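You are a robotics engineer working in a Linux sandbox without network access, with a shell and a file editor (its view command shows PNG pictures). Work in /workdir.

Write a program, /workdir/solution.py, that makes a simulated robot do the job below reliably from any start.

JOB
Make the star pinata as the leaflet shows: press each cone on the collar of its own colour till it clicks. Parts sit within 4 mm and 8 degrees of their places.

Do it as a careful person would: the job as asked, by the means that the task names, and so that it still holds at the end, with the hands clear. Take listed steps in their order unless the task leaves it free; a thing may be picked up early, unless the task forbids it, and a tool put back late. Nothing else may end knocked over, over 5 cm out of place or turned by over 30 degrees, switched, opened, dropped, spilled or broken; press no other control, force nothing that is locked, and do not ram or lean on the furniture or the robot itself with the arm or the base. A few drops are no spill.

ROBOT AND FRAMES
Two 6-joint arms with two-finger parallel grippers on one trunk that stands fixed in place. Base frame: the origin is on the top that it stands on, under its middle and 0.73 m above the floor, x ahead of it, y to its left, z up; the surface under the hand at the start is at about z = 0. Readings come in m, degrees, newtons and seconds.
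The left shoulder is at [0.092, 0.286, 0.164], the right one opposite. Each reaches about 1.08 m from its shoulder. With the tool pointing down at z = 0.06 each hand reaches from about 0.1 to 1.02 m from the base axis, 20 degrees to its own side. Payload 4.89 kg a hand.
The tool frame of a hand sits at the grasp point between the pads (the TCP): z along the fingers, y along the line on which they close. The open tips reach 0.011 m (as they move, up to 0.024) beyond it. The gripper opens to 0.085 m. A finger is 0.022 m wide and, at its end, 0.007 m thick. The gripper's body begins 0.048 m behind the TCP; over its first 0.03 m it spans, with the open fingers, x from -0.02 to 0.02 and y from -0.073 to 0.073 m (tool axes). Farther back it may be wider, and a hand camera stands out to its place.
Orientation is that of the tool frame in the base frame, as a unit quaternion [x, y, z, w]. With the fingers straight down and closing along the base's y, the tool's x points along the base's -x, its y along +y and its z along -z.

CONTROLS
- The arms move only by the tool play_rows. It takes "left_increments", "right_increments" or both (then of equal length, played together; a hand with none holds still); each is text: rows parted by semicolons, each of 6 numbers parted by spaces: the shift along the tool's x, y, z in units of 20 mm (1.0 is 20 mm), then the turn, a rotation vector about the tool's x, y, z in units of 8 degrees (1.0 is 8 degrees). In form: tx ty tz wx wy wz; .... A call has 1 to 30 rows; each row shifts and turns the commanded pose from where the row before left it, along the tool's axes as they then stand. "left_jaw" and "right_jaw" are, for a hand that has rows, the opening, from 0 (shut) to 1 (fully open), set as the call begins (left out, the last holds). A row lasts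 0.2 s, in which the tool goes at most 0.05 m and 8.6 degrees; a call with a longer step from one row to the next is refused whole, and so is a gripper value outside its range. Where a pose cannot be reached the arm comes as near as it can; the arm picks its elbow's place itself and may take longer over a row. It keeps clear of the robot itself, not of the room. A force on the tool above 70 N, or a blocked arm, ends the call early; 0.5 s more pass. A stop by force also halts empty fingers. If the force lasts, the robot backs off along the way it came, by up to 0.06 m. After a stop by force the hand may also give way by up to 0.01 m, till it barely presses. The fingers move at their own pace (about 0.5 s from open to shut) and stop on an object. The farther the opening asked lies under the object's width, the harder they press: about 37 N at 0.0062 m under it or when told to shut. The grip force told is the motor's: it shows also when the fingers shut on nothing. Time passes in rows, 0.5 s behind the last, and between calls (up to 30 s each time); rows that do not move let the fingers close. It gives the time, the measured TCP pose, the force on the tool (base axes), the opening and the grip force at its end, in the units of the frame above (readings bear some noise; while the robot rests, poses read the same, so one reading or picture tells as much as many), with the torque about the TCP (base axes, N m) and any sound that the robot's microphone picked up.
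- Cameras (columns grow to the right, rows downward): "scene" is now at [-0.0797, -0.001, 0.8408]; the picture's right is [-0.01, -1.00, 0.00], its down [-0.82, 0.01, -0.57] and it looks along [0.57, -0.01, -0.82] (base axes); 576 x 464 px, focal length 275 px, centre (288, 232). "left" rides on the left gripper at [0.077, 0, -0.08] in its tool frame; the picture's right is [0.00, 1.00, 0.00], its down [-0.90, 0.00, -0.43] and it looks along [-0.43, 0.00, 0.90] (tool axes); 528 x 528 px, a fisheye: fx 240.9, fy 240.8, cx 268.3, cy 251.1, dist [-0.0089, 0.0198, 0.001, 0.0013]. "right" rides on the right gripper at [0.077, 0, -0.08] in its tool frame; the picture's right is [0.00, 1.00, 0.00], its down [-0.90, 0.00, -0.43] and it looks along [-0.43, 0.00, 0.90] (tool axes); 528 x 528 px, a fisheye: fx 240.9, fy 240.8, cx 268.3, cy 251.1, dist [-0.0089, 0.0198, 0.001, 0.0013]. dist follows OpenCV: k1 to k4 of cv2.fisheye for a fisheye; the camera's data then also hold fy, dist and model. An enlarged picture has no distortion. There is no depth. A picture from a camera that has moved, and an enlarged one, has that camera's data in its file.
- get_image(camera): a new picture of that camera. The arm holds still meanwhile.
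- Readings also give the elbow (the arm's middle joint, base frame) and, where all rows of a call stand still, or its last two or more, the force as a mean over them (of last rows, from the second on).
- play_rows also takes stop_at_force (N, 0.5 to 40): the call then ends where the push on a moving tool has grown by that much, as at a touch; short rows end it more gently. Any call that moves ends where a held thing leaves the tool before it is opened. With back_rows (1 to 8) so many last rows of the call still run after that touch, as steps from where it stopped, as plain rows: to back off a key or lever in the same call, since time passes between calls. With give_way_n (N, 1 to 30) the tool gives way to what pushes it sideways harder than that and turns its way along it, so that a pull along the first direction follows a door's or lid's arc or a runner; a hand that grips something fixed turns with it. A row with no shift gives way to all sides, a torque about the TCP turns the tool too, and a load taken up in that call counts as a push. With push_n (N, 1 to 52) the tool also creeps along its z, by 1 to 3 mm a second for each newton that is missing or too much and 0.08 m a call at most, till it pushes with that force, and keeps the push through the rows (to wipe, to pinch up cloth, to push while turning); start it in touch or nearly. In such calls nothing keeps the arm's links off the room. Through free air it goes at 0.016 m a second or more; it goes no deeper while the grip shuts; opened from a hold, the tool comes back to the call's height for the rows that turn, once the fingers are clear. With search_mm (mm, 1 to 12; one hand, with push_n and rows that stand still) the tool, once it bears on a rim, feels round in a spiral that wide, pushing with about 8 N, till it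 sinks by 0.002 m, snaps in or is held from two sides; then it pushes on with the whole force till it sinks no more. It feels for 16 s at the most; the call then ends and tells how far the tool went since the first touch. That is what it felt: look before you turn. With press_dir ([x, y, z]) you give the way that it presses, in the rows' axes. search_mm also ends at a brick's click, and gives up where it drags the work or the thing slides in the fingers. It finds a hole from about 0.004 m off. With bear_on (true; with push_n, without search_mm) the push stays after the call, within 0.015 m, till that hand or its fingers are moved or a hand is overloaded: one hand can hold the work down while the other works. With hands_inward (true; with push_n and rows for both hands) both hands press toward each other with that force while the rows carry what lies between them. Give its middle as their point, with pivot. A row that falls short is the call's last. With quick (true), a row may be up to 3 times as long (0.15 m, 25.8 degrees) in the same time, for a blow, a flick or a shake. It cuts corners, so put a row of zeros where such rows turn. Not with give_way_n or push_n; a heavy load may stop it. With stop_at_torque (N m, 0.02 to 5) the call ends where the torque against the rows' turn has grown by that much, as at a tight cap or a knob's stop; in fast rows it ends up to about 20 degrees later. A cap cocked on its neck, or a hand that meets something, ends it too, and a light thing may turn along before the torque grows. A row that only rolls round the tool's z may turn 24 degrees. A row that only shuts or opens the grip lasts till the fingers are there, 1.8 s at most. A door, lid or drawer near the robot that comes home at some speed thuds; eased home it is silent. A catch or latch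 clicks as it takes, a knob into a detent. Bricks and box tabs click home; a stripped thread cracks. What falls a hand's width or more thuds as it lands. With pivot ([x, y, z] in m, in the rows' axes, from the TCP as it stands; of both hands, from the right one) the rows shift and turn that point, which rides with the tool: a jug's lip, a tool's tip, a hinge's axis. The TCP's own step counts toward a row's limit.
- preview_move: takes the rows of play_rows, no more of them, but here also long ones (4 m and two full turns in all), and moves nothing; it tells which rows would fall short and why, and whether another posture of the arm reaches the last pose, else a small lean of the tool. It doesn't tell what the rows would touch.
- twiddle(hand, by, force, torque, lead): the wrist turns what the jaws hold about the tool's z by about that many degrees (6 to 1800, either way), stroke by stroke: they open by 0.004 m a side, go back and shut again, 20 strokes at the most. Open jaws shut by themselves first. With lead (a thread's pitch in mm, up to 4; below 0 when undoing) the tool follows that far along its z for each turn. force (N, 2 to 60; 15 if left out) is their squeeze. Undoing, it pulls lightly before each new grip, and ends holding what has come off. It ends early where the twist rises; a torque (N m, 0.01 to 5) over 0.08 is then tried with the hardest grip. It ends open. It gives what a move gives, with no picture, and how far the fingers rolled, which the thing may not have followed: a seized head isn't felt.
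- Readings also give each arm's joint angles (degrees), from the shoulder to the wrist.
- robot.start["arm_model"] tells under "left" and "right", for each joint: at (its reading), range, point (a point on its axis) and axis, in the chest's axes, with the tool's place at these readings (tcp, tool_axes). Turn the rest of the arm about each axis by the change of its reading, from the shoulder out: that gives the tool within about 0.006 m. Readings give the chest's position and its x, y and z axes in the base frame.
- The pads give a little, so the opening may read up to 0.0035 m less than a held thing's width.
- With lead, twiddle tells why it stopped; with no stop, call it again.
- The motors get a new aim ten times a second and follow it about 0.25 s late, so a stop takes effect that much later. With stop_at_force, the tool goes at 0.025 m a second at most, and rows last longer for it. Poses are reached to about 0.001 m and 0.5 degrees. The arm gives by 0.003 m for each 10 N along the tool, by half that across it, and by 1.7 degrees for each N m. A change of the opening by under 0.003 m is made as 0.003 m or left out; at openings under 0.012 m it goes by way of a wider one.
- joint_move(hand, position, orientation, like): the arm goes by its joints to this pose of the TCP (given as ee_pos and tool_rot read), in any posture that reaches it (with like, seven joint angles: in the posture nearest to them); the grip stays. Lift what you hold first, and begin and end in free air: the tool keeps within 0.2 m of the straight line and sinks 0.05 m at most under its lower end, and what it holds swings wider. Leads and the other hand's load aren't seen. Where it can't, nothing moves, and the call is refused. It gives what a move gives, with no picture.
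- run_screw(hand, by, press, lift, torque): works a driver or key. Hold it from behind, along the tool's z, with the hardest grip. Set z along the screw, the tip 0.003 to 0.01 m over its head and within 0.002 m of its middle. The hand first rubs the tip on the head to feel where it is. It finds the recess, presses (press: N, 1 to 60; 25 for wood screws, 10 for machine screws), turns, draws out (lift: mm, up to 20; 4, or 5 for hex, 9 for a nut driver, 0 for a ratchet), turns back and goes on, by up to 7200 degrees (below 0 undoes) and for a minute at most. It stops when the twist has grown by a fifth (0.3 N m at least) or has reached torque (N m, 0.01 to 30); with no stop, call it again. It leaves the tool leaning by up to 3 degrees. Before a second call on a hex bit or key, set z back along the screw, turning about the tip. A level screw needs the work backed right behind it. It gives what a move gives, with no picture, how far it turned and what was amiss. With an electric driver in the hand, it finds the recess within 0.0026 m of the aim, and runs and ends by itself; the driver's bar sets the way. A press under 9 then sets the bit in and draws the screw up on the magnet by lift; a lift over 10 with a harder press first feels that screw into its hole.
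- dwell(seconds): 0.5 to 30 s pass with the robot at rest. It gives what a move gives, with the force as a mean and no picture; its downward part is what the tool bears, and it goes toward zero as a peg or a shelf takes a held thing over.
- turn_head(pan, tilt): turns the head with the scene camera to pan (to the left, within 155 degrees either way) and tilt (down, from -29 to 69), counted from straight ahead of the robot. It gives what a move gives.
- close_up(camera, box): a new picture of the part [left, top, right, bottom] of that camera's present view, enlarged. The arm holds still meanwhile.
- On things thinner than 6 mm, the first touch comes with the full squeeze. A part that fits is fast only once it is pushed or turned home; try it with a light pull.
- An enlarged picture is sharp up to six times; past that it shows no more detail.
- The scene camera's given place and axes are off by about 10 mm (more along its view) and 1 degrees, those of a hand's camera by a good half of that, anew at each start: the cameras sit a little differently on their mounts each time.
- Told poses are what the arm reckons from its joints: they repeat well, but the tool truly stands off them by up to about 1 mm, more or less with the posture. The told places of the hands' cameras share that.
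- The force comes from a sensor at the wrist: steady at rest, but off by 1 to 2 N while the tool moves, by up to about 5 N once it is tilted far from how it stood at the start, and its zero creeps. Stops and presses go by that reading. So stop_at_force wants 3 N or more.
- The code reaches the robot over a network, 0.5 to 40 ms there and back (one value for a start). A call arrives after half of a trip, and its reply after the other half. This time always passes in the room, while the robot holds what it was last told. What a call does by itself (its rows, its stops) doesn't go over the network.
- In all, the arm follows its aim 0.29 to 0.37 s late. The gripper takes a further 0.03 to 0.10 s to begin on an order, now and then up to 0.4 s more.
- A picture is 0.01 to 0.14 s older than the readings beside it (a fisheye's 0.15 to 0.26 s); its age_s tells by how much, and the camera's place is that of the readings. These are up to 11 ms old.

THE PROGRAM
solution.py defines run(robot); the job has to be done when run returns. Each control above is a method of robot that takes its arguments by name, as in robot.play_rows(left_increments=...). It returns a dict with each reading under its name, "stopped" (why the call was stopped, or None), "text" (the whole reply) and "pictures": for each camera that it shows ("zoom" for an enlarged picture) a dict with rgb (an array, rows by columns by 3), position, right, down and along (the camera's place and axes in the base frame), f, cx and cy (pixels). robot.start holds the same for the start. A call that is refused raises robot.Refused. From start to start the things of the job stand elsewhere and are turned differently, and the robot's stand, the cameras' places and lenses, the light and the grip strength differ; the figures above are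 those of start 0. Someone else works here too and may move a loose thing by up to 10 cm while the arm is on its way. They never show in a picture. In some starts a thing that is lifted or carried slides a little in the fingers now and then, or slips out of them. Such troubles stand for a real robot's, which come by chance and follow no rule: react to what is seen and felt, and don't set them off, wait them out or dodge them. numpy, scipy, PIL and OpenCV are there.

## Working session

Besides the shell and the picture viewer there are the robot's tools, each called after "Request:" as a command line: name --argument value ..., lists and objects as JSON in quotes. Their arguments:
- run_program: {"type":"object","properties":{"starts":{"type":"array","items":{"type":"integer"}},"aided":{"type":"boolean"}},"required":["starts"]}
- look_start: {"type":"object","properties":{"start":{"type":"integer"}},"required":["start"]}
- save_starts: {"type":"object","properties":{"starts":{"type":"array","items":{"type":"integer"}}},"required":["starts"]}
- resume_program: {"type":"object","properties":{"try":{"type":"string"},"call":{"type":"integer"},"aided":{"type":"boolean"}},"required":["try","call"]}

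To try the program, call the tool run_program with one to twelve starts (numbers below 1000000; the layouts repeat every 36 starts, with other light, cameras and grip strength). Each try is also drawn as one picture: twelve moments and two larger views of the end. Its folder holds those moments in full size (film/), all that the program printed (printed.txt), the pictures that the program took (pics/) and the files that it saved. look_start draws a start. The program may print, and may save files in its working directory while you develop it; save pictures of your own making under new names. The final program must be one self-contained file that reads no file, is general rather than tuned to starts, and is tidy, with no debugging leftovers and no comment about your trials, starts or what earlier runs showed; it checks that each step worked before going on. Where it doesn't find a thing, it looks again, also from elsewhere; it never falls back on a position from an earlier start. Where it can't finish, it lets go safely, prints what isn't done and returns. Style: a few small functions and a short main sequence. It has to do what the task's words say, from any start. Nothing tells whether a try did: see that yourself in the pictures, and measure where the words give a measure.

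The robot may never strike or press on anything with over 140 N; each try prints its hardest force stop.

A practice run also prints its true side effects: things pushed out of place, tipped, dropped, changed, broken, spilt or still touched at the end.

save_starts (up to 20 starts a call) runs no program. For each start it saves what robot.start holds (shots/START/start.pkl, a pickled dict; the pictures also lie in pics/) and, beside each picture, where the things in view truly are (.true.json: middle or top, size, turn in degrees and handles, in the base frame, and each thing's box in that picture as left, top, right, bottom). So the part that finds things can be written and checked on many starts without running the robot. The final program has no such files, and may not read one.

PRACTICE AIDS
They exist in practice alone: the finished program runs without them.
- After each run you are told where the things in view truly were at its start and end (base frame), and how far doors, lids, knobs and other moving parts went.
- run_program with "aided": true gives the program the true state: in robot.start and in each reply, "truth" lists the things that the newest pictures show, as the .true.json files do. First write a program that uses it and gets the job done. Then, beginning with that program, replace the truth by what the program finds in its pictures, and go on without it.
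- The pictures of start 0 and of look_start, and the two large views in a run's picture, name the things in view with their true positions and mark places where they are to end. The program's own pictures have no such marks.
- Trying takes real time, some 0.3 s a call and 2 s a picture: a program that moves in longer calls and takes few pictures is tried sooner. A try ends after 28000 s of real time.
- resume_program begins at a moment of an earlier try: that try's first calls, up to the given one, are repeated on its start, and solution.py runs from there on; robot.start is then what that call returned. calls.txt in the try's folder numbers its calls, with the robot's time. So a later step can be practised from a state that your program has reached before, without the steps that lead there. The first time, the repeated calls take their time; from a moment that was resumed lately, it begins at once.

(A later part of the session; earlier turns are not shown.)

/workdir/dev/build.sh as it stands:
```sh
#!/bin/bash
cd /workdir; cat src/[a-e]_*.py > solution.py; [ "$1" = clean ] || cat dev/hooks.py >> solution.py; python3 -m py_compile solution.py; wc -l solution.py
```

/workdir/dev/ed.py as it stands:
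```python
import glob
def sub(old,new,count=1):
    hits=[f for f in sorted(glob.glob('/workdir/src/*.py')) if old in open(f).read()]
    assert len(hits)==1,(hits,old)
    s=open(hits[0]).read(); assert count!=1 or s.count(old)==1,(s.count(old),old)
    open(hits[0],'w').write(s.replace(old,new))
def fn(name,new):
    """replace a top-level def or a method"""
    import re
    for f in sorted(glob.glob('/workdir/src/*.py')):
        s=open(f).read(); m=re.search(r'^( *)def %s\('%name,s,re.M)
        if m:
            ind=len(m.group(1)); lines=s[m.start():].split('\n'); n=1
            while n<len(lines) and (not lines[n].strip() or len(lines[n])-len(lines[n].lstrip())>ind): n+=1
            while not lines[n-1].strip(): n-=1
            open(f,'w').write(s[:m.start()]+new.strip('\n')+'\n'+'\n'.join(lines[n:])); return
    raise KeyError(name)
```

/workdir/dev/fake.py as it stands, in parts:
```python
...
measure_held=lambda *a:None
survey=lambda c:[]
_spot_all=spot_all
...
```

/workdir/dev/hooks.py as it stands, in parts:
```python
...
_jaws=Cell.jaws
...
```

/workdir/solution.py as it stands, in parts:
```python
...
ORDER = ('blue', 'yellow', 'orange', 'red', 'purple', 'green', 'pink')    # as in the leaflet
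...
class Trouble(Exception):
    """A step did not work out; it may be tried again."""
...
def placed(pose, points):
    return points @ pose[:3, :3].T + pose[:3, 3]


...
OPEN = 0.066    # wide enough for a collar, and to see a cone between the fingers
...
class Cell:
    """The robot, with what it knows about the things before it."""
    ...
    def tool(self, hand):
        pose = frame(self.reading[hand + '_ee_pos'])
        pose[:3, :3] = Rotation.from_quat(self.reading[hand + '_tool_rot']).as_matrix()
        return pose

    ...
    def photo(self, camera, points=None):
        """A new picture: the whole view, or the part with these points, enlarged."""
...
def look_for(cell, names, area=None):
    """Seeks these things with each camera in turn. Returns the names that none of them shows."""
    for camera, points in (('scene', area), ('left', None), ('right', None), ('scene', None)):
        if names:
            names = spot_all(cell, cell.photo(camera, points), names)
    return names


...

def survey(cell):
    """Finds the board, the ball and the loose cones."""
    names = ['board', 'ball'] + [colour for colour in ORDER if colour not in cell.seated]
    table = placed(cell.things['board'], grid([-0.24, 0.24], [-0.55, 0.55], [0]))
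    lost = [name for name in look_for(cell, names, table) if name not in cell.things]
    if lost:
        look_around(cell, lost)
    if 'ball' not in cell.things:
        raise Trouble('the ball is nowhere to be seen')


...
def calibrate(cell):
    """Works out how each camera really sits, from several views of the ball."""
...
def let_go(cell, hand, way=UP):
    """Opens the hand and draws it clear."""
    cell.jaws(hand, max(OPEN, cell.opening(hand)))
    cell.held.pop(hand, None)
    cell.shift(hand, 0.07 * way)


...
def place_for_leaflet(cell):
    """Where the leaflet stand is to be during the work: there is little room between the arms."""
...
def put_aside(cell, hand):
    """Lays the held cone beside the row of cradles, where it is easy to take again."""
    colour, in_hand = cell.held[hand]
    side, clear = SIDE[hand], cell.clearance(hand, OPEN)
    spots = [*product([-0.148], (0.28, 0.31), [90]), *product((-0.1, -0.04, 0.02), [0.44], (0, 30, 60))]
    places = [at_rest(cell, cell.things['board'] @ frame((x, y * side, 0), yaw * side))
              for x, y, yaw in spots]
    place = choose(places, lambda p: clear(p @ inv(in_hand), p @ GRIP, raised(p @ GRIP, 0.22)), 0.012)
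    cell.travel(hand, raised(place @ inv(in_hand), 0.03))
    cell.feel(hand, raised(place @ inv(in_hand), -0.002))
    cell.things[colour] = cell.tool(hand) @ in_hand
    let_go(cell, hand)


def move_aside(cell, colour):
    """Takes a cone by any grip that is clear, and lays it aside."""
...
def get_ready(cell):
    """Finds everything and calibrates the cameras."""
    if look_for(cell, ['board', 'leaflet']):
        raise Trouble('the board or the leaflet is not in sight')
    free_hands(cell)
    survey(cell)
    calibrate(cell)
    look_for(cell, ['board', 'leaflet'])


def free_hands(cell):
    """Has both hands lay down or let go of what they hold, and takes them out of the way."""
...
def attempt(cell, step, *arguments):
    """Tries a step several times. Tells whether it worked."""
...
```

```bash
cd /workdir && python3 - <<'EOF'
import sys; sys.path.insert(0,'/workdir/dev')
from ed import *
sub('''    cell.things[colour] = cell.tool(hand) @ in_hand
    let_go(cell, hand)
''','''    cell.things[colour] = cell.tool(hand) @ in_hand
    for opening in np.arange(cell.opening(hand) + 0.005, OPEN - 0.005, 0.008):
        cell.jaws(hand, opening)    # let go of at once, it may roll away
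    let_go(cell, hand)
''')
sub('''def survey(cell):
    """Finds the board, the ball and the loose cones."""
    names = ['board', 'ball'] + [colour for colour in ORDER if colour not in cell.seated]
''','''def survey(cell, colours=ORDER):
    """Finds the board, the ball and the loose cones of these colours."""
    names = ['board', 'ball'] + [colour for colour in colours if colour not in cell.seated]
''')
sub('''    """Finds everything and calibrates the cameras."""
    if look_for(cell, ['board', 'leaflet']):
        raise Trouble('the board or the leaflet is not in sight')
    free_hands(cell)
    survey(cell)
    calibrate(cell)
    look_for(cell, ['board', 'leaflet'])
''','''    """Calibrates the cameras on the ball, and then finds everything."""
    if look_for(cell, ['board', 'leaflet']):
        raise Trouble('the board or the leaflet is not in sight')
    free_hands(cell)
    survey(cell, ())
    calibrate(cell)
    look_for(cell, ['board', 'leaflet'])
    survey(cell)
''')
EOF
sh dev/build.sh && cat >> solution.py <<'EOF'
import numpy as _np
_ar=_np.arange
def _main(robot):
    global np
    cell=Cell(robot)
    attempt(cell,get_ready); attempt(cell,place_leaflet,place_for_leaflet(cell),0.008)
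    res={0:[],1:[]}; j=Cell.jaws
    for n in range(20):
        staged=n%2
        def jaws(self,hand,opening):
            if staged or sys._getframe(1).f_code.co_name!='put_aside': _jaws(self,hand,opening)
        Cell.jaws=jaws
        def step(cell):
            survey(cell,['pink']); move_aside(cell,'pink')
            p=cell.things['pink']; cell.photo('scene'); t=_S['truth'].get('pink')
            res[staged].append('%d'%(1000*norm((placed(p,np.array([0.0104,0,0]))-t['centre'])[:2])) if t else '?')
        if not attempt(cell,step): break
    print('at once',*res[0],'| staged',*res[1])
_run=_main
EOF
```

```text
1217 solution.py
```

Request:
run_program --starts '[1002,1020,1010,1013,1033,1016]' --aided true

```text
start 1002: the program ran to its end; ended at 680 s after 372 calls; force stops 0; side effects: none; picture: runs/041_start1002/film.png
truly, at the start (base frame, m): pinata ball middle [0.636, -0.054, 0.068], turned 25.0 degrees; red cone middle [0.565, -0.291, 0.037], turned 90.0 degrees; yellow cone middle [0.655, 0.295, 0.037], turned 90.0 degrees; blue cone middle [0.475, 0.295, 0.037], turned 90.0 degrees; orange cone middle [0.565, 0.295, 0.037], turned 90.0 degrees; green cone middle [0.655, -0.291, 0.037], turned 90.0 degrees; purple cone middle [0.475, -0.291, 0.037], turned 90.0 degrees; pink cone middle [0.651, 0.155, 0.027], turned -40.0 degrees; pinata board middle [0.535, 0.002, 0.019], turned 90.0 degrees
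truly, at the end (base frame, m): pinata ball middle [0.636, -0.054, 0.068], turned 25.0 degrees; red cone middle [0.564, -0.291, 0.036], turned -179.0 degrees; yellow cone middle [0.654, 0.295, 0.036], turned -1.0 degrees; blue cone middle [0.474, 0.295, 0.036], turned -1.0 degrees; orange cone middle [0.564, 0.295, 0.036], turned -1.0 degrees; green cone middle [0.654, -0.291, 0.036], turned -179.0 degrees; purple cone middle [0.474, -0.291, 0.036], turned -179.0 degrees; pink cone middle [0.388, 0.29, 0.026], turned 27.0 degrees; coconut bar middle [0.56, -0.691, 0.009], turned 5.0 degrees; milk fudge middle [0.42, -0.701, 0.009], turned -4.0 degrees
at once 1 0 0 0 0 0 0 1 1 1 | staged 0 0 0 0 0 1 4 1 0 1

start 1020: the program ran to its end; ended at 756 s after 358 calls; force stops 0; side effects: none; picture: runs/041_start1020/film.png
truly, at the start (base frame, m): pinata ball middle [0.58, 0.026, 0.068], turned -148.0 degrees; red cone middle [0.515, -0.291, 0.037], turned 90.0 degrees; yellow cone middle [0.605, 0.295, 0.037], turned 90.0 degrees; blue cone middle [0.425, 0.295, 0.037], turned 90.0 degrees; orange cone middle [0.515, 0.295, 0.037], turned 90.0 degrees; green cone middle [0.605, -0.291, 0.037], turned 90.0 degrees; purple cone middle [0.425, -0.291, 0.037], turned 90.0 degrees; pink cone middle [0.366, 0.13, 0.027], turned -91.0 degrees; pinata board middle [0.485, 0.002, 0.019], turned 90.0 degrees
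truly, at the end (base frame, m): pinata ball middle [0.58, 0.026, 0.068], turned -148.0 degrees; red cone middle [0.515, -0.291, 0.037], turned 90.0 degrees; yellow cone middle [0.605, 0.295, 0.037], turned 90.0 degrees; blue cone middle [0.425, 0.295, 0.037], turned 90.0 degrees; orange cone middle [0.515, 0.295, 0.037], turned 90.0 degrees; green cone middle [0.605, -0.291, 0.037], turned 90.0 degrees; purple cone middle [0.425, -0.291, 0.037], turned 90.0 degrees; pink cone middle [0.397, 0.444, 0.017], turned -64.0 degrees; pinata board middle [0.485, 0.002, 0.019], turned 90.0 degrees; coconut bar middle [0.51, -0.691, 0.009], turned 5.0 degrees
at once 0 1 0 1 1 3 1 0 1 0 | staged 1 0 1 0 0 1 0 0 0 0

start 1010: the program ran to its end; ended at 700 s after 366 calls; force stops 0; side effects: none; picture: runs/041_start1010/film.png
truly, at the start (base frame, m): pinata ball middle [0.461, 0.046, 0.068], turned -90.0 degrees; red cone middle [0.565, -0.241, 0.037], turned 90.0 degrees; yellow cone middle [0.655, 0.345, 0.037], turned 90.0 degrees; blue cone middle [0.475, 0.345, 0.037], turned 90.0 degrees; orange cone middle [0.565, 0.345, 0.037], turned 90.0 degrees; green cone middle [0.655, -0.241, 0.037], turned 90.0 degrees; purple cone middle [0.475, -0.241, 0.037], turned 90.0 degrees; pink cone middle [0.569, 0.21, 0.027], turned -173.0 degrees; pinata board middle [0.535, 0.052, 0.019], turned 90.0 degrees; pinata leaflet middle [0.215, 0.119, 0.133], turned 93.0 degrees
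truly, at the end (base frame, m): pinata ball middle [0.461, 0.046, 0.068], turned -90.0 degrees; red cone middle [0.566, -0.241, 0.036], turned -1.0 degrees; yellow cone middle [0.656, 0.345, 0.036], turned -179.0 degrees; blue cone middle [0.476, 0.345, 0.036], turned -179.0 degrees; orange cone middle [0.566, 0.345, 0.036], turned -179.0 degrees; green cone middle [0.656, -0.241, 0.036], turned -1.0 degrees; purple cone middle [0.476, -0.241, 0.036], turned -1.0 degrees; pink cone middle [0.387, 0.343, 0.026], turned 7.0 degrees; coconut bar middle [0.56, -0.641, 0.009], turned 5.0 degrees; milk fudge middle [0.42, -0.651, 0.009], turned -4.0 degrees; pinata board middle [0.535, 0.052, 0.019], turned 90.0 degrees; pink gift box right inner wall middle [0.53, -0.718, 0.001], turned to 0.0 degrees (shut 90.0, open 0.0)
truly, parts that move: pink gift box right inner wall turns from 90 (shut) to 0 (open) degrees: 0 at the start, 0 to 0 on the way, 0 at the end
Trouble: the left hand did not get there (stopped in row 6 (left hand): the held thing left the tool; the commanded pose is now the measured one)
at once 11 0 0 0 0 0 0 0 0 1 | staged 0 0 0 0 0 0 0 4 0 0

start 1013: the program ran to its end; ended at 651 s after 350 calls; force stops 0; side effects: none; picture: runs/041_start1013/film.png
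truly, at the start (base frame, m): pinata ball middle [0.505, -0.071, 0.068], turned 19.0 degrees; red cone middle [0.565, -0.291, 0.037], turned 90.0 degrees; yellow cone middle [0.656, 0.295, 0.036], turned 180.0 degrees; blue cone middle [0.475, 0.295, 0.037], turned 90.0 degrees; orange cone middle [0.565, 0.295, 0.037], turned 90.0 degrees; green cone middle [0.655, -0.291, 0.037], turned 90.0 degrees; purple cone middle [0.475, -0.291, 0.037], turned 90.0 degrees; pink cone middle [0.652, 0.174, 0.028], turned 154.0 degrees; pinata board middle [0.535, 0.002, 0.019], turned 90.0 degrees
truly, at the end (base frame, m): pinata ball middle [0.505, -0.071, 0.068], turned 19.0 degrees; red cone middle [0.566, -0.291, 0.036], turned 0.0 degrees; yellow cone middle [0.656, 0.295, 0.036], turned -179.0 degrees; blue cone middle [0.476, 0.295, 0.036], turned -180.0 degrees; orange cone middle [0.566, 0.295, 0.036], turned -180.0 degrees; green cone middle [0.656, -0.291, 0.036], turned 0.0 degrees; purple cone middle [0.476, -0.291, 0.036], turned 0.0 degrees; pink cone middle [0.386, 0.291, 0.026], turned 153.0 degrees; coconut bar middle [0.56, -0.691, 0.009], turned 5.0 degrees; milk fudge middle [0.42, -0.701, 0.009], turned -4.0 degrees
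at once 1 1 1 1 1 1 1 1 0 1 | staged 2 1 1 1 1 1 1 1 1 2

start 1033: the program ran to its end; ended at 976 s after 471 calls; force stops 0; side effects: none; picture: runs/041_start1033/film.png
truly, at the start (base frame, m): pinata ball middle [0.516, 0.023, 0.068], turned -2.0 degrees; red cone middle [0.515, -0.241, 0.037], turned 90.0 degrees; yellow cone middle [0.605, 0.345, 0.037], turned 90.0 degrees; blue cone middle [0.425, 0.345, 0.037], turned 90.0 degrees; orange cone middle [0.515, 0.345, 0.037], turned 90.0 degrees; green cone middle [0.605, -0.241, 0.037], turned 90.0 degrees; purple cone middle [0.425, -0.241, 0.037], turned 90.0 degrees; pink cone middle [0.613, 0.168, 0.027], turned -45.0 degrees; pinata board middle [0.485, 0.052, 0.019], turned 90.0 degrees; pinata leaflet middle [0.175, -0.047, 0.133], turned 93.0 degrees
truly, at the end (base frame, m): pinata ball middle [0.516, 0.023, 0.068], turned -2.0 degrees; red cone middle [0.515, -0.241, 0.037], turned 90.0 degrees; yellow cone middle [0.605, 0.345, 0.037], turned 90.0 degrees; blue cone middle [0.425, 0.345, 0.037], turned 90.0 degrees; orange cone middle [0.515, 0.345, 0.037], turned 90.0 degrees; green cone middle [0.605, -0.241, 0.037], turned 90.0 degrees; purple cone middle [0.425, -0.241, 0.037], turned 90.0 degrees; pink cone middle [0.396, 0.493, 0.017], turned 88.0 degrees; pinata board middle [0.485, 0.052, 0.019], turned 90.0 degrees; coconut bar middle [0.51, -0.641, 0.009], turned 5.0 degrees
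Trouble: the left hand did not get there (stopped in row 19 (left hand): the held thing left the tool; the commanded pose is now the measured one)
Trouble: the left hand did not get there (stopped in row 9 (left hand): the held thing left the tool; the commanded pose is now the measured one)
at once 2 1 2 1 0 2 1 1 1 2 | staged 2 1 1 1 2 1 1 2 1 1

start 1016: the program ran to its end; ended at 736 s after 398 calls; force stops 0; side effects: none; picture: runs/041_start1016/film.png
truly, at the start (base frame, m): pinata ball middle [0.519, -0.045, 0.068], turned 68.0 degrees; red cone middle [0.565, -0.241, 0.037], turned 90.0 degrees; yellow cone middle [0.655, 0.345, 0.037], turned 90.0 degrees; blue cone middle [0.475, 0.345, 0.037], turned 90.0 degrees; orange cone middle [0.565, 0.345, 0.037], turned 90.0 degrees; green cone middle [0.655, -0.241, 0.037], turned 90.0 degrees; purple cone middle [0.475, -0.241, 0.037], turned 90.0 degrees; pink cone middle [0.689, 0.209, 0.025], turned 175.0 degrees; pinata board middle [0.535, 0.052, 0.019], turned 90.0 degrees; pinata leaflet middle [0.199, 0.03, 0.133], turned 102.0 degrees
truly, at the end (base frame, m): pinata ball middle [0.519, -0.045, 0.068], turned 68.0 degrees; red cone middle [0.566, -0.241, 0.036], turned -1.0 degrees; yellow cone middle [0.656, 0.345, 0.036], turned -179.0 degrees; blue cone middle [0.476, 0.345, 0.036], turned -179.0 degrees; orange cone middle [0.566, 0.345, 0.036], turned -179.0 degrees; green cone middle [0.656, -0.241, 0.036], turned -1.0 degrees; purple cone middle [0.476, -0.241, 0.036], turned -1.0 degrees; pink cone middle [0.388, 0.342, 0.026], turned 27.0 degrees; coconut bar middle [0.56, -0.641, 0.009], turned 5.0 degrees; milk fudge middle [0.42, -0.651, 0.009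], turned -4.0 degrees; pinata board middle [0.535, 0.052, 0.019], turned 90.0 degrees; pink gift box right inner wall middle [0.53, -0.718, 0.001], turned to 0.0 degrees (shut 90.0, open 0.0)
truly, parts that move: pink gift box right inner wall turns from 90 (shut) to 0 (open) degrees: 0 at the start, 0 to 0 on the way, 0 at the end
at once 3 1 2 0 1 0 1 0 2 0 | staged 2 1 1 1 1 1 2 0 1 0
```

```bash
cd /workdir && sh dev/build.sh clean && awk 'length>110' solution.py | wc -l && grep -c "_S\[\|debug\|pickle" solution.py; sed -i 's/^survey=lambda c:\[\]/survey=lambda *a:[]/' dev/fake.py; OMP_NUM_THREADS=1 python3 dev/fake.py 25 34 | cut -c1-200; python3 -m pyflakes solution.py 2>&1 | head
```

```text
1131 solution.py
0
0
25 7s cpu 507s sim place_for_leaflet? 6 L181>200 carry_leaflet? 21 [b] best_grip? 6 ASIDE(-40,440,60) [y] [o] [r] [p] [g] [p] carry_leaflet? 21 end 38,20 min 5 line_up
34 7s cpu 508s sim L180>215 carry_leaflet? 21 [b] ASIDE(-148,280,90) [y] [o] [r] [p] [g] [p] carry_leaflet? 21 end 25,20 min 11 line_up
python3.13: No module named pyflakes
```

Request:
run_program --starts '[1042,1069,1078,1105,1037,1038,1039,1041,1043,1046,1047,1048]'

```text
start 1042: the program ran to its end; ended at 865 s after 484 calls; force stops 0; side effects: none; picture: runs/042_start1042/film.png
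truly, at the start (base frame, m): pinata ball middle [0.626, 0.005, 0.068], turned -110.0 degrees; red cone middle [0.565, -0.341, 0.037], turned 90.0 degrees; yellow cone middle [0.655, 0.245, 0.037], turned 90.0 degrees; blue cone middle [0.475, 0.245, 0.037], turned 90.0 degrees; orange cone middle [0.565, 0.245, 0.037], turned 90.0 degrees; green cone middle [0.655, -0.341, 0.037], turned 90.0 degrees; purple cone middle [0.475, -0.341, 0.037], turned 90.0 degrees; pink cone middle [0.384, 0.228, 0.027], turned -79.0 degrees; pinata board middle [0.535, -0.048, 0.019], turned 90.0 degrees
truly, at the end (base frame, m): pinata ball middle [0.61, -0.048, 0.068], turned 29.0 degrees; red cone middle [0.735, 0.023, 0.067], turned -61.0 degrees; yellow cone middle [0.612, 0.096, 0.067], turned -1.0 degrees; blue cone middle [0.486, 0.026, 0.067], turned 59.0 degrees; orange cone middle [0.484, -0.118, 0.067], turned 119.0 degrees; green cone middle [0.608, -0.192, 0.067], turned 179.0 degrees; purple cone middle [0.733, -0.121, 0.067], turned -121.0 degrees; pink cone middle [0.61, -0.048, 0.196], turned 156.0 degrees; pinata board middle [0.535, -0.048, 0.019], turned 90.0 degrees
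Trouble: the left hand did not get there (stopped in row 6 (left hand): the held thing left the tool; the commanded pose is now the measured one)
The star is complete.

start 1069: the program ran to its end; ended at 748 s after 390 calls; force stops 0; side effects: none; picture: runs/042_start1069/film.png
truly, at the start (base frame, m): pinata ball middle [0.516, 0.023, 0.068], turned -2.0 degrees; red cone middle [0.515, -0.241, 0.037], turned 90.0 degrees; yellow cone middle [0.605, 0.345, 0.037], turned 90.0 degrees; blue cone middle [0.425, 0.345, 0.037], turned 90.0 degrees; orange cone middle [0.515, 0.345, 0.037], turned 90.0 degrees; green cone middle [0.605, -0.241, 0.037], turned 90.0 degrees; purple cone middle [0.425, -0.241, 0.037], turned 90.0 degrees; pink cone middle [0.613, 0.168, 0.027], turned -45.0 degrees; pinata board middle [0.485, 0.052, 0.019], turned 90.0 degrees
truly, at the end (base frame, m): pinata ball middle [0.56, 0.054, 0.068], turned 30.0 degrees; red cone middle [0.685, 0.125, 0.067], turned 120.0 degrees; yellow cone middle [0.561, 0.197, 0.067], turned 0.0 degrees; blue cone middle [0.436, 0.126, 0.067], turned 58.0 degrees; orange cone middle [0.436, -0.018, 0.067], turned 120.0 degrees; green cone middle [0.56, -0.09, 0.067], turned 0.0 degrees; purple cone middle [0.685, -0.019, 0.067], turned 60.0 degrees; pink cone middle [0.56, 0.054, 0.196], turned 156.0 degrees; pinata board middle [0.485, 0.052, 0.019], turned 90.0 degrees; coconut bar middle [0.51, -0.641, 0.009], turned 5.0 degrees
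The star is complete.

start 1078: the program ran to its end; ended at 763 s after 407 calls; force stops 0; side effects: none; picture: runs/042_start1078/film.png
truly, at the start (base frame, m): pinata ball middle [0.626, 0.005, 0.068], turned -110.0 degrees; red cone middle [0.565, -0.341, 0.037], turned 90.0 degrees; yellow cone middle [0.655, 0.245, 0.037], turned 90.0 degrees; blue cone middle [0.475, 0.245, 0.037], turned 90.0 degrees; orange cone middle [0.565, 0.245, 0.037], turned 90.0 degrees; green cone middle [0.655, -0.341, 0.037], turned 90.0 degrees; purple cone middle [0.475, -0.341, 0.037], turned 90.0 degrees; pink cone middle [0.384, 0.228, 0.027], turned -79.0 degrees; pinata board middle [0.535, -0.048, 0.019], turned 90.0 degrees
truly, at the end (base frame, m): pinata ball middle [0.608, -0.048, 0.068], turned 30.0 degrees; red cone middle [0.733, 0.024, 0.067], turned -60.0 degrees; yellow cone middle [0.609, 0.096, 0.067], turned 0.0 degrees; blue cone middle [0.484, 0.025, 0.067], turned -120.0 degrees; orange cone middle [0.484, -0.119, 0.067], turned 120.0 degrees; green cone middle [0.608, -0.192, 0.067], turned 180.0 degrees; purple cone middle [0.733, -0.12, 0.067], turned -120.0 degrees; pink cone middle [0.608, -0.048, 0.196], turned 156.0 degrees; pinata board middle [0.535, -0.048, 0.019], turned 90.0 degrees
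Trouble: the left hand did not get there (stopped in row 18 (left hand): the held thing left the tool; the commanded pose is now the measured one)
The star is complete.

start 1105: the program ran to its end; ended at 765 s after 396 calls; force stops 0; side effects: none; picture: runs/042_start1105/film.png
truly, at the start (base frame, m): pinata ball middle [0.516, 0.023, 0.068], turned -2.0 degrees; red cone middle [0.515, -0.241, 0.037], turned 90.0 degrees; yellow cone middle [0.605, 0.345, 0.037], turned 90.0 degrees; blue cone middle [0.425, 0.345, 0.037], turned 90.0 degrees; orange cone middle [0.515, 0.345, 0.037], turned 90.0 degrees; green cone middle [0.605, -0.241, 0.037], turned 90.0 degrees; purple cone middle [0.425, -0.241, 0.037], turned 90.0 degrees; pink cone middle [0.613, 0.168, 0.027], turned -45.0 degrees; pinata board middle [0.485, 0.052, 0.019], turned 90.0 degrees; pinata leaflet middle [0.175, -0.047, 0.133], turned 93.0 degrees
truly, at the end (base frame, m): pinata ball middle [0.562, 0.052, 0.068], turned 30.0 degrees; red cone middle [0.686, 0.124, 0.067], turned -60.0 degrees; yellow cone middle [0.561, 0.196, 0.067], turned -180.0 degrees; blue cone middle [0.437, 0.123, 0.067], turned -120.0 degrees; orange cone middle [0.437, -0.021, 0.067], turned -60.0 degrees; green cone middle [0.562, -0.092, 0.067], turned -180.0 degrees; purple cone middle [0.686, -0.02, 0.067], turned -120.0 degrees; pink cone middle [0.562, 0.052, 0.196], turned 149.0 degrees; pinata board middle [0.485, 0.052, 0.019], turned 90.0 degrees; coconut bar middle [0.51, -0.641, 0.009], turned 5.0 degrees
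The star is complete.

start 1037: the program ran to its end; ended at 806 s after 440 calls; force stops 0; side effects: none; picture: runs/042_start1037/film.png
truly, at the start (base frame, m): pinata ball middle [0.526, 0.022, 0.068], turned -168.0 degrees; red cone middle [0.565, -0.191, 0.037], turned 90.0 degrees; yellow cone middle [0.655, 0.396, 0.037], turned 90.0 degrees; blue cone middle [0.475, 0.396, 0.037], turned 90.0 degrees; orange cone middle [0.565, 0.396, 0.037], turned 90.0 degrees; green cone middle [0.655, -0.191, 0.037], turned 90.0 degrees; purple cone middle [0.475, -0.191, 0.037], turned 90.0 degrees; pink cone middle [0.365, 0.355, 0.024], turned -4.0 degrees; pinata board middle [0.535, 0.102, 0.019], turned 90.0 degrees; pinata leaflet middle [0.21, 0.102, 0.133], turned 90.0 degrees
truly, at the end (base frame, m): pinata ball middle [0.61, 0.103, 0.068], turned 29.0 degrees; red cone middle [0.735, 0.173, 0.067], turned 119.0 degrees; yellow cone middle [0.612, 0.247, 0.067], turned 179.0 degrees; blue cone middle [0.486, 0.177, 0.067], turned -120.0 degrees; orange cone middle [0.484, 0.033, 0.067], turned -61.0 degrees; green cone middle [0.607, -0.041, 0.067], turned 179.0 degrees; purple cone middle [0.733, 0.029, 0.067], turned -121.0 degrees; pink cone middle [0.61, 0.103, 0.196], turned 141.0 degrees; pinata board middle [0.535, 0.102, 0.019], turned 90.0 degrees; coconut bar middle [0.56, -0.591, 0.009], turned 5.0 degrees; milk fudge middle [0.42, -0.601, 0.009], turned -4.0 degrees; pink gift box right inner wall middle [0.53, -0.668, 0.001], turned to 0.0 degrees (shut 90.0, open 0.0); pink gift box right wall top middle [0.53, -0.695, 0.001], turned to 0.0 degrees (shut 90.0, open 0.0); pinata leaflet middle [0.209, 0.098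, 0.133], turned 90.0 degrees; pink gift box right outer wall middle [0.53, -0.724, 0.001], turned to -0.0 degrees (shut 90.0, open 0.0); pink gift box right front ear middle [0.608, -0.729, 0.001], turned to -0.0 degrees (shut 90.0, open 0.0)
truly, parts that move: pink gift box right inner wall turns from 90 (shut) to 0 (open) degrees: 0 at the start, 0 to 0 on the way, 0 at the end; pink gift box right wall top turns from 90 (shut) to 0 (open) degrees: 0 at the start, 0 to 0 on the way, 0 at the end; pink gift box right outer wall turns from 90 (shut) to 0 (open) degrees: -0 at the start, -0 to -0 on the way, -0 at the end; pink gift box right front ear turns from 90 (shut) to 0 (open) degrees: -0 at the start, -0 to -0 on the way, -0 at the end; pink gift box right back ear turns from 90 (shut) to 0 (open) degrees: 0 at the start, 0 to 0 on the way, 0 at the end
The star is complete.

start 1038: the program ran to its end; ended at 827 s after 460 calls; force stops 0; side effects: none; picture: runs/042_start1038/film.png
truly, at the start (base frame, m): pinata ball middle [0.636, -0.054, 0.068], turned 25.0 degrees; red cone middle [0.565, -0.291, 0.037], turned 90.0 degrees; yellow cone middle [0.655, 0.295, 0.037], turned 90.0 degrees; blue cone middle [0.475, 0.295, 0.037], turned 90.0 degrees; orange cone middle [0.565, 0.295, 0.037], turned 90.0 degrees; green cone middle [0.655, -0.291, 0.037], turned 90.0 degrees; purple cone middle [0.475, -0.291, 0.037], turned 90.0 degrees; pink cone middle [0.651, 0.155, 0.027], turned -40.0 degrees; pinata board middle [0.535, 0.002, 0.019], turned 90.0 degrees
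truly, at the end (base frame, m): pinata ball middle [0.609, 0.0, 0.068], turned 29.0 degrees; red cone middle [0.735, 0.07, 0.067], turned -61.0 degrees; yellow cone middle [0.611, 0.144, 0.067], turned -1.0 degrees; blue cone middle [0.486, 0.074, 0.067], turned 59.0 degrees; orange cone middle [0.483, -0.069, 0.067], turned 119.0 degrees; green cone middle [0.607, -0.143, 0.067], turned 179.0 degrees; purple cone middle [0.732, -0.074, 0.067], turned -121.0 degrees; pink cone middle [0.609, 0.0, 0.196], turned 131.0 degrees; pinata board middle [0.535, 0.002, 0.019], turned 90.0 degrees; coconut bar middle [0.56, -0.691, 0.009], turned 5.0 degrees; milk fudge middle [0.42, -0.701, 0.009], turned -4.0 degrees
The star is complete.

start 1039: the program ran to its end; ended at 739 s after 392 calls; force stops 0; side effects: none; picture: runs/042_start1039/film.png
truly, at the start (base frame, m): pinata ball middle [0.562, 0.106, 0.068], turned -58.0 degrees; red cone middle [0.565, -0.241, 0.037], turned 90.0 degrees; yellow cone middle [0.655, 0.345, 0.037], turned 90.0 degrees; blue cone middle [0.475, 0.345, 0.037], turned 90.0 degrees; orange cone middle [0.565, 0.345, 0.037], turned 90.0 degrees; green cone middle [0.655, -0.241, 0.037], turned 90.0 degrees; purple cone middle [0.475, -0.241, 0.037], turned 90.0 degrees; pink cone middle [0.351, 0.164, 0.022], turned 78.0 degrees; pinata leaflet middle [0.203, 0.021, 0.133], turned 88.0 degrees; pinata board middle [0.535, 0.052, 0.019], turned 90.0 degrees
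truly, at the end (base frame, m): pinata ball middle [0.609, 0.053, 0.068], turned 29.0 degrees; red cone middle [0.734, 0.124, 0.067], turned 119.0 degrees; yellow cone middle [0.61, 0.197, 0.067], turned 179.0 degrees; blue cone middle [0.485, 0.126, 0.067], turned -121.0 degrees; orange cone middle [0.484, -0.018, 0.067], turned -61.0 degrees; green cone middle [0.607, -0.091, 0.067], turned -1.0 degrees; purple cone middle [0.733, -0.02, 0.067], turned 59.0 degrees; pink cone middle [0.609, 0.053, 0.196], turned 180.0 degrees; coconut bar middle [0.56, -0.641, 0.009], turned 5.0 degrees; milk fudge middle [0.42, -0.651, 0.009], turned -4.0 degrees; pinata board middle [0.535, 0.052, 0.019], turned 90.0 degrees; pink gift box right inner wall middle [0.53, -0.718, 0.001], turned to 0.0 degrees (shut 90.0, open 0.0)
truly, parts that move: pink gift box right inner wall turns from 90 (shut) to 0 (open) degrees: 0 at the start, 0 to 0 on the way, 0 at the end
The star is complete.

start 1041: the program ran to its end; ended at 739 s after 397 calls; force stops 0; side effects: none; picture: runs/042_start1041/film.png
truly, at the start (base frame, m): pinata ball middle [0.582, 0.142, 0.068], turned -79.0 degrees; red cone middle [0.565, -0.241, 0.037], turned 90.0 degrees; yellow cone middle [0.655, 0.346, 0.037], turned 90.0 degrees; blue cone middle [0.475, 0.346, 0.037], turned 90.0 degrees; orange cone middle [0.565, 0.346, 0.037], turned 90.0 degrees; green cone middle [0.655, -0.241, 0.037], turned 90.0 degrees; purple cone middle [0.475, -0.241, 0.037], turned 90.0 degrees; pink cone middle [0.363, 0.267, 0.023], turned 167.0 degrees; pinata board middle [0.535, 0.052, 0.019], turned 90.0 degrees; pinata leaflet middle [0.217, -0.014, 0.133], turned 85.0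 degrees
truly, at the end (base frame, m): pinata ball middle [0.609, 0.055, 0.068], turned 29.0 degrees; red cone middle [0.735, 0.126, 0.067], turned 119.0 degrees; yellow cone middle [0.611, 0.199, 0.067], turned 179.0 degrees; blue cone middle [0.486, 0.128, 0.067], turned -120.0 degrees; orange cone middle [0.484, -0.016, 0.067], turned -61.0 degrees; green cone middle [0.608, -0.089, 0.067], turned -1.0 degrees; purple cone middle [0.733, -0.018, 0.067], turned -120.0 degrees; pink cone middle [0.609, 0.055, 0.196], turned 149.0 degrees; coconut bar middle [0.56, -0.641, 0.009], turned 5.0 degrees; milk fudge middle [0.42, -0.651, 0.009], turned -4.0 degrees; pinata board middle [0.535, 0.052, 0.019], turned 90.0 degrees; pink gift box right inner wall middle [0.53, -0.718, 0.001], turned to 0.0 degrees (shut 90.0, open 0.0)
truly, parts that move: pink gift box right inner wall turns from 90 (shut) to 0 (open) degrees: 0 at the start, 0 to 0 on the way, 0 at the end
Trouble: the left hand did not get there (stopped in row 13 (left hand): the held thing left the tool; the commanded pose is now the measured one)
The star is complete.

start 1043: the program ran to its end; ended at 842 s after 452 calls; force stops 0; side effects: none; picture: runs/042_start1043/film.png
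truly, at the start (base frame, m): pinata ball middle [0.607, -0.081, 0.068], turned -143.0 degrees; red cone middle [0.565, -0.341, 0.037], turned 90.0 degrees; yellow cone middle [0.655, 0.245, 0.037], turned 90.0 degrees; blue cone middle [0.475, 0.245, 0.037], turned 5.0 degrees; orange cone middle [0.565, 0.245, 0.037], turned 90.0 degrees; green cone middle [0.655, -0.341, 0.037], turned 90.0 degrees; purple cone middle [0.475, -0.341, 0.037], turned 90.0 degrees; pink cone middle [0.468, 0.124, 0.028], turned 16.0 degrees; pinata board middle [0.535, -0.048, 0.019], turned 90.0 degrees
truly, at the end (base frame, m): pinata ball middle [0.61, -0.048, 0.068], turned 29.0 degrees; red cone middle [0.735, 0.023, 0.067], turned -61.0 degrees; yellow cone middle [0.612, 0.096, 0.067], turned -1.0 degrees; blue cone middle [0.486, 0.026, 0.067], turned 59.0 degrees; orange cone middle [0.484, -0.118, 0.067], turned 119.0 degrees; green cone middle [0.608, -0.192, 0.067], turned 179.0 degrees; purple cone middle [0.734, -0.121, 0.067], turned -121.0 degrees; pink cone middle [0.61, -0.048, 0.196], turned 165.0 degrees; pinata board middle [0.535, -0.048, 0.019], turned 90.0 degrees; coconut bar middle [0.56, -0.741, 0.009], turned 5.0 degrees
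The star is complete.

start 1046: the program ran to its end; ended at 764 s after 398 calls; force stops 0; side effects: none; picture: runs/042_start1046/film.png
truly, at the start (base frame, m): pinata ball middle [0.461, 0.046, 0.068], turned -90.0 degrees; red cone middle [0.565, -0.241, 0.037], turned 90.0 degrees; yellow cone middle [0.655, 0.345, 0.037], turned 90.0 degrees; blue cone middle [0.475, 0.345, 0.037], turned 90.0 degrees; orange cone middle [0.565, 0.345, 0.037], turned 90.0 degrees; green cone middle [0.655, -0.241, 0.037], turned 90.0 degrees; purple cone middle [0.475, -0.241, 0.037], turned 90.0 degrees; pink cone middle [0.569, 0.21, 0.027], turned -173.0 degrees; pinata leaflet middle [0.215, 0.119, 0.133], turned 93.0 degrees; pinata board middle [0.535, 0.052, 0.019], turned 90.0 degrees
truly, at the end (base frame, m): pinata ball middle [0.607, 0.051, 0.068], turned 29.0 degrees; red cone middle [0.733, 0.121, 0.067], turned 119.0 degrees; yellow cone middle [0.61, 0.195, 0.067], turned 179.0 degrees; blue cone middle [0.484, 0.126, 0.067], turned 58.0 degrees; orange cone middle [0.481, -0.018, 0.067], turned -61.0 degrees; green cone middle [0.604, -0.092, 0.067], turned -1.0 degrees; purple cone middle [0.73, -0.023, 0.067], turned 59.0 degrees; pink cone middle [0.607, 0.051, 0.196], turned 170.0 degrees; pinata board middle [0.535, 0.052, 0.019], turned 90.0 degrees; coconut bar middle [0.56, -0.641, 0.009], turned 5.0 degrees; milk fudge middle [0.42, -0.651, 0.009], turned -4.0 degrees; pinata leaflet middle [0.214, 0.117, 0.133], turned 93.0 degrees; pink gift box right inner wall middle [0.53, -0.718, 0.001], turned to 0.0 degrees (shut 90.0, open 0.0)
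truly, parts that move: pink gift box right inner wall turns from 90 (shut) to 0 (open) degrees: 0 at the start, 0 to 0 on the way, 0 at the end
The star is complete.

start 1047: the program ran to its end; ended at 772 s after 410 calls; force stops 0; side effects: none; picture: runs/042_start1047/film.png
truly, at the start (base frame, m): pinata ball middle [0.619, 0.018, 0.068], turned 152.0 degrees; red cone middle [0.565, -0.341, 0.037], turned 90.0 degrees; yellow cone middle [0.655, 0.245, 0.037], turned 90.0 degrees; blue cone middle [0.475, 0.245, 0.037], turned 90.0 degrees; orange cone middle [0.565, 0.245, 0.037], turned 90.0 degrees; green cone middle [0.655, -0.341, 0.037], turned 90.0 degrees; purple cone middle [0.475, -0.341, 0.037], turned 90.0 degrees; pink cone middle [0.418, 0.101, 0.027], turned -156.0 degrees; pinata board middle [0.535, -0.048, 0.019], turned 90.0 degrees; pinata leaflet middle [0.164, -0.059, 0.133], turned 92.0 degrees
truly, at the end (base frame, m): pinata ball middle [0.609, -0.047, 0.068], turned 29.0 degrees; red cone middle [0.735, 0.023, 0.067], turned -61.0 degrees; yellow cone middle [0.611, 0.097, 0.067], turned -1.0 degrees; blue cone middle [0.486, 0.027, 0.067], turned 58.0 degrees; orange cone middle [0.484, -0.117, 0.067], turned 119.0 degrees; green cone middle [0.607, -0.191, 0.067], turned 179.0 degrees; purple cone middle [0.733, -0.12, 0.067], turned -121.0 degrees; pink cone middle [0.609, -0.047, 0.196], turned 151.0 degrees; pinata board middle [0.535, -0.048, 0.019], turned 90.0 degrees; pinata leaflet middle [0.166, -0.06, 0.133], turned 91.0 degrees
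The star is complete.

start 1048: the program ran to its end; ended at 699 s after 396 calls; force stops 0; side effects: none; picture: runs/042_start1048/film.png
truly, at the start (base frame, m): pinata ball middle [0.606, 0.127, 0.068], turned 74.0 degrees; red cone middle [0.565, -0.241, 0.037], turned 90.0 degrees; yellow cone middle [0.655, 0.345, 0.037], turned 90.0 degrees; blue cone middle [0.475, 0.345, 0.037], turned 90.0 degrees; orange cone middle [0.565, 0.345, 0.037], turned 90.0 degrees; green cone middle [0.655, -0.241, 0.037], turned 90.0 degrees; purple cone middle [0.475, -0.241, 0.037], turned 90.0 degrees; pink cone middle [0.346, 0.332, 0.022], turned -21.0 degrees; pinata board middle [0.535, 0.052, 0.019], turned 90.0 degrees; pinata leaflet middle [0.212, 0.022, 0.133], turned 88.0 degrees
truly, at the end (base frame, m): pinata ball middle [0.611, 0.051, 0.068], turned 30.0 degrees; red cone middle [0.736, 0.122, 0.067], turned -60.0 degrees; yellow cone middle [0.612, 0.194, 0.067], turned 0.0 degrees; blue cone middle [0.487, 0.123, 0.067], turned 51.0 degrees; orange cone middle [0.486, -0.02, 0.067], turned 120.0 degrees; green cone middle [0.61, -0.093, 0.067], turned 0.0 degrees; purple cone middle [0.735, -0.022, 0.067], turned -120.0 degrees; pink cone middle [0.611, 0.051, 0.196], turned 165.0 degrees; coconut bar middle [0.56, -0.641, 0.009], turned 5.0 degrees; milk fudge middle [0.42, -0.651, 0.009], turned -4.0 degrees; pinata board middle [0.535, 0.052, 0.019], turned 90.0 degrees; pink gift box right inner wall middle [0.53, -0.718, 0.001], turned to 0.0 degrees (shut 90.0, open 0.0)
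truly, parts that move: pink gift box right inner wall turns from 90 (shut) to 0 (open) degrees: 0 at the start, 0 to 0 on the way, 0 at the end
The star is complete.
```

```bash
cd /workdir && cp solution.py solution_042.py && cp -r src src_042 && md5sum solution.py runs/042_start1048/solution.py
```

```text
d25b12591f58e4d28fc31a36f1726ee3  solution.py
d25b12591f58e4d28fc31a36f1726ee3  runs/042_start1048/solution.py
```

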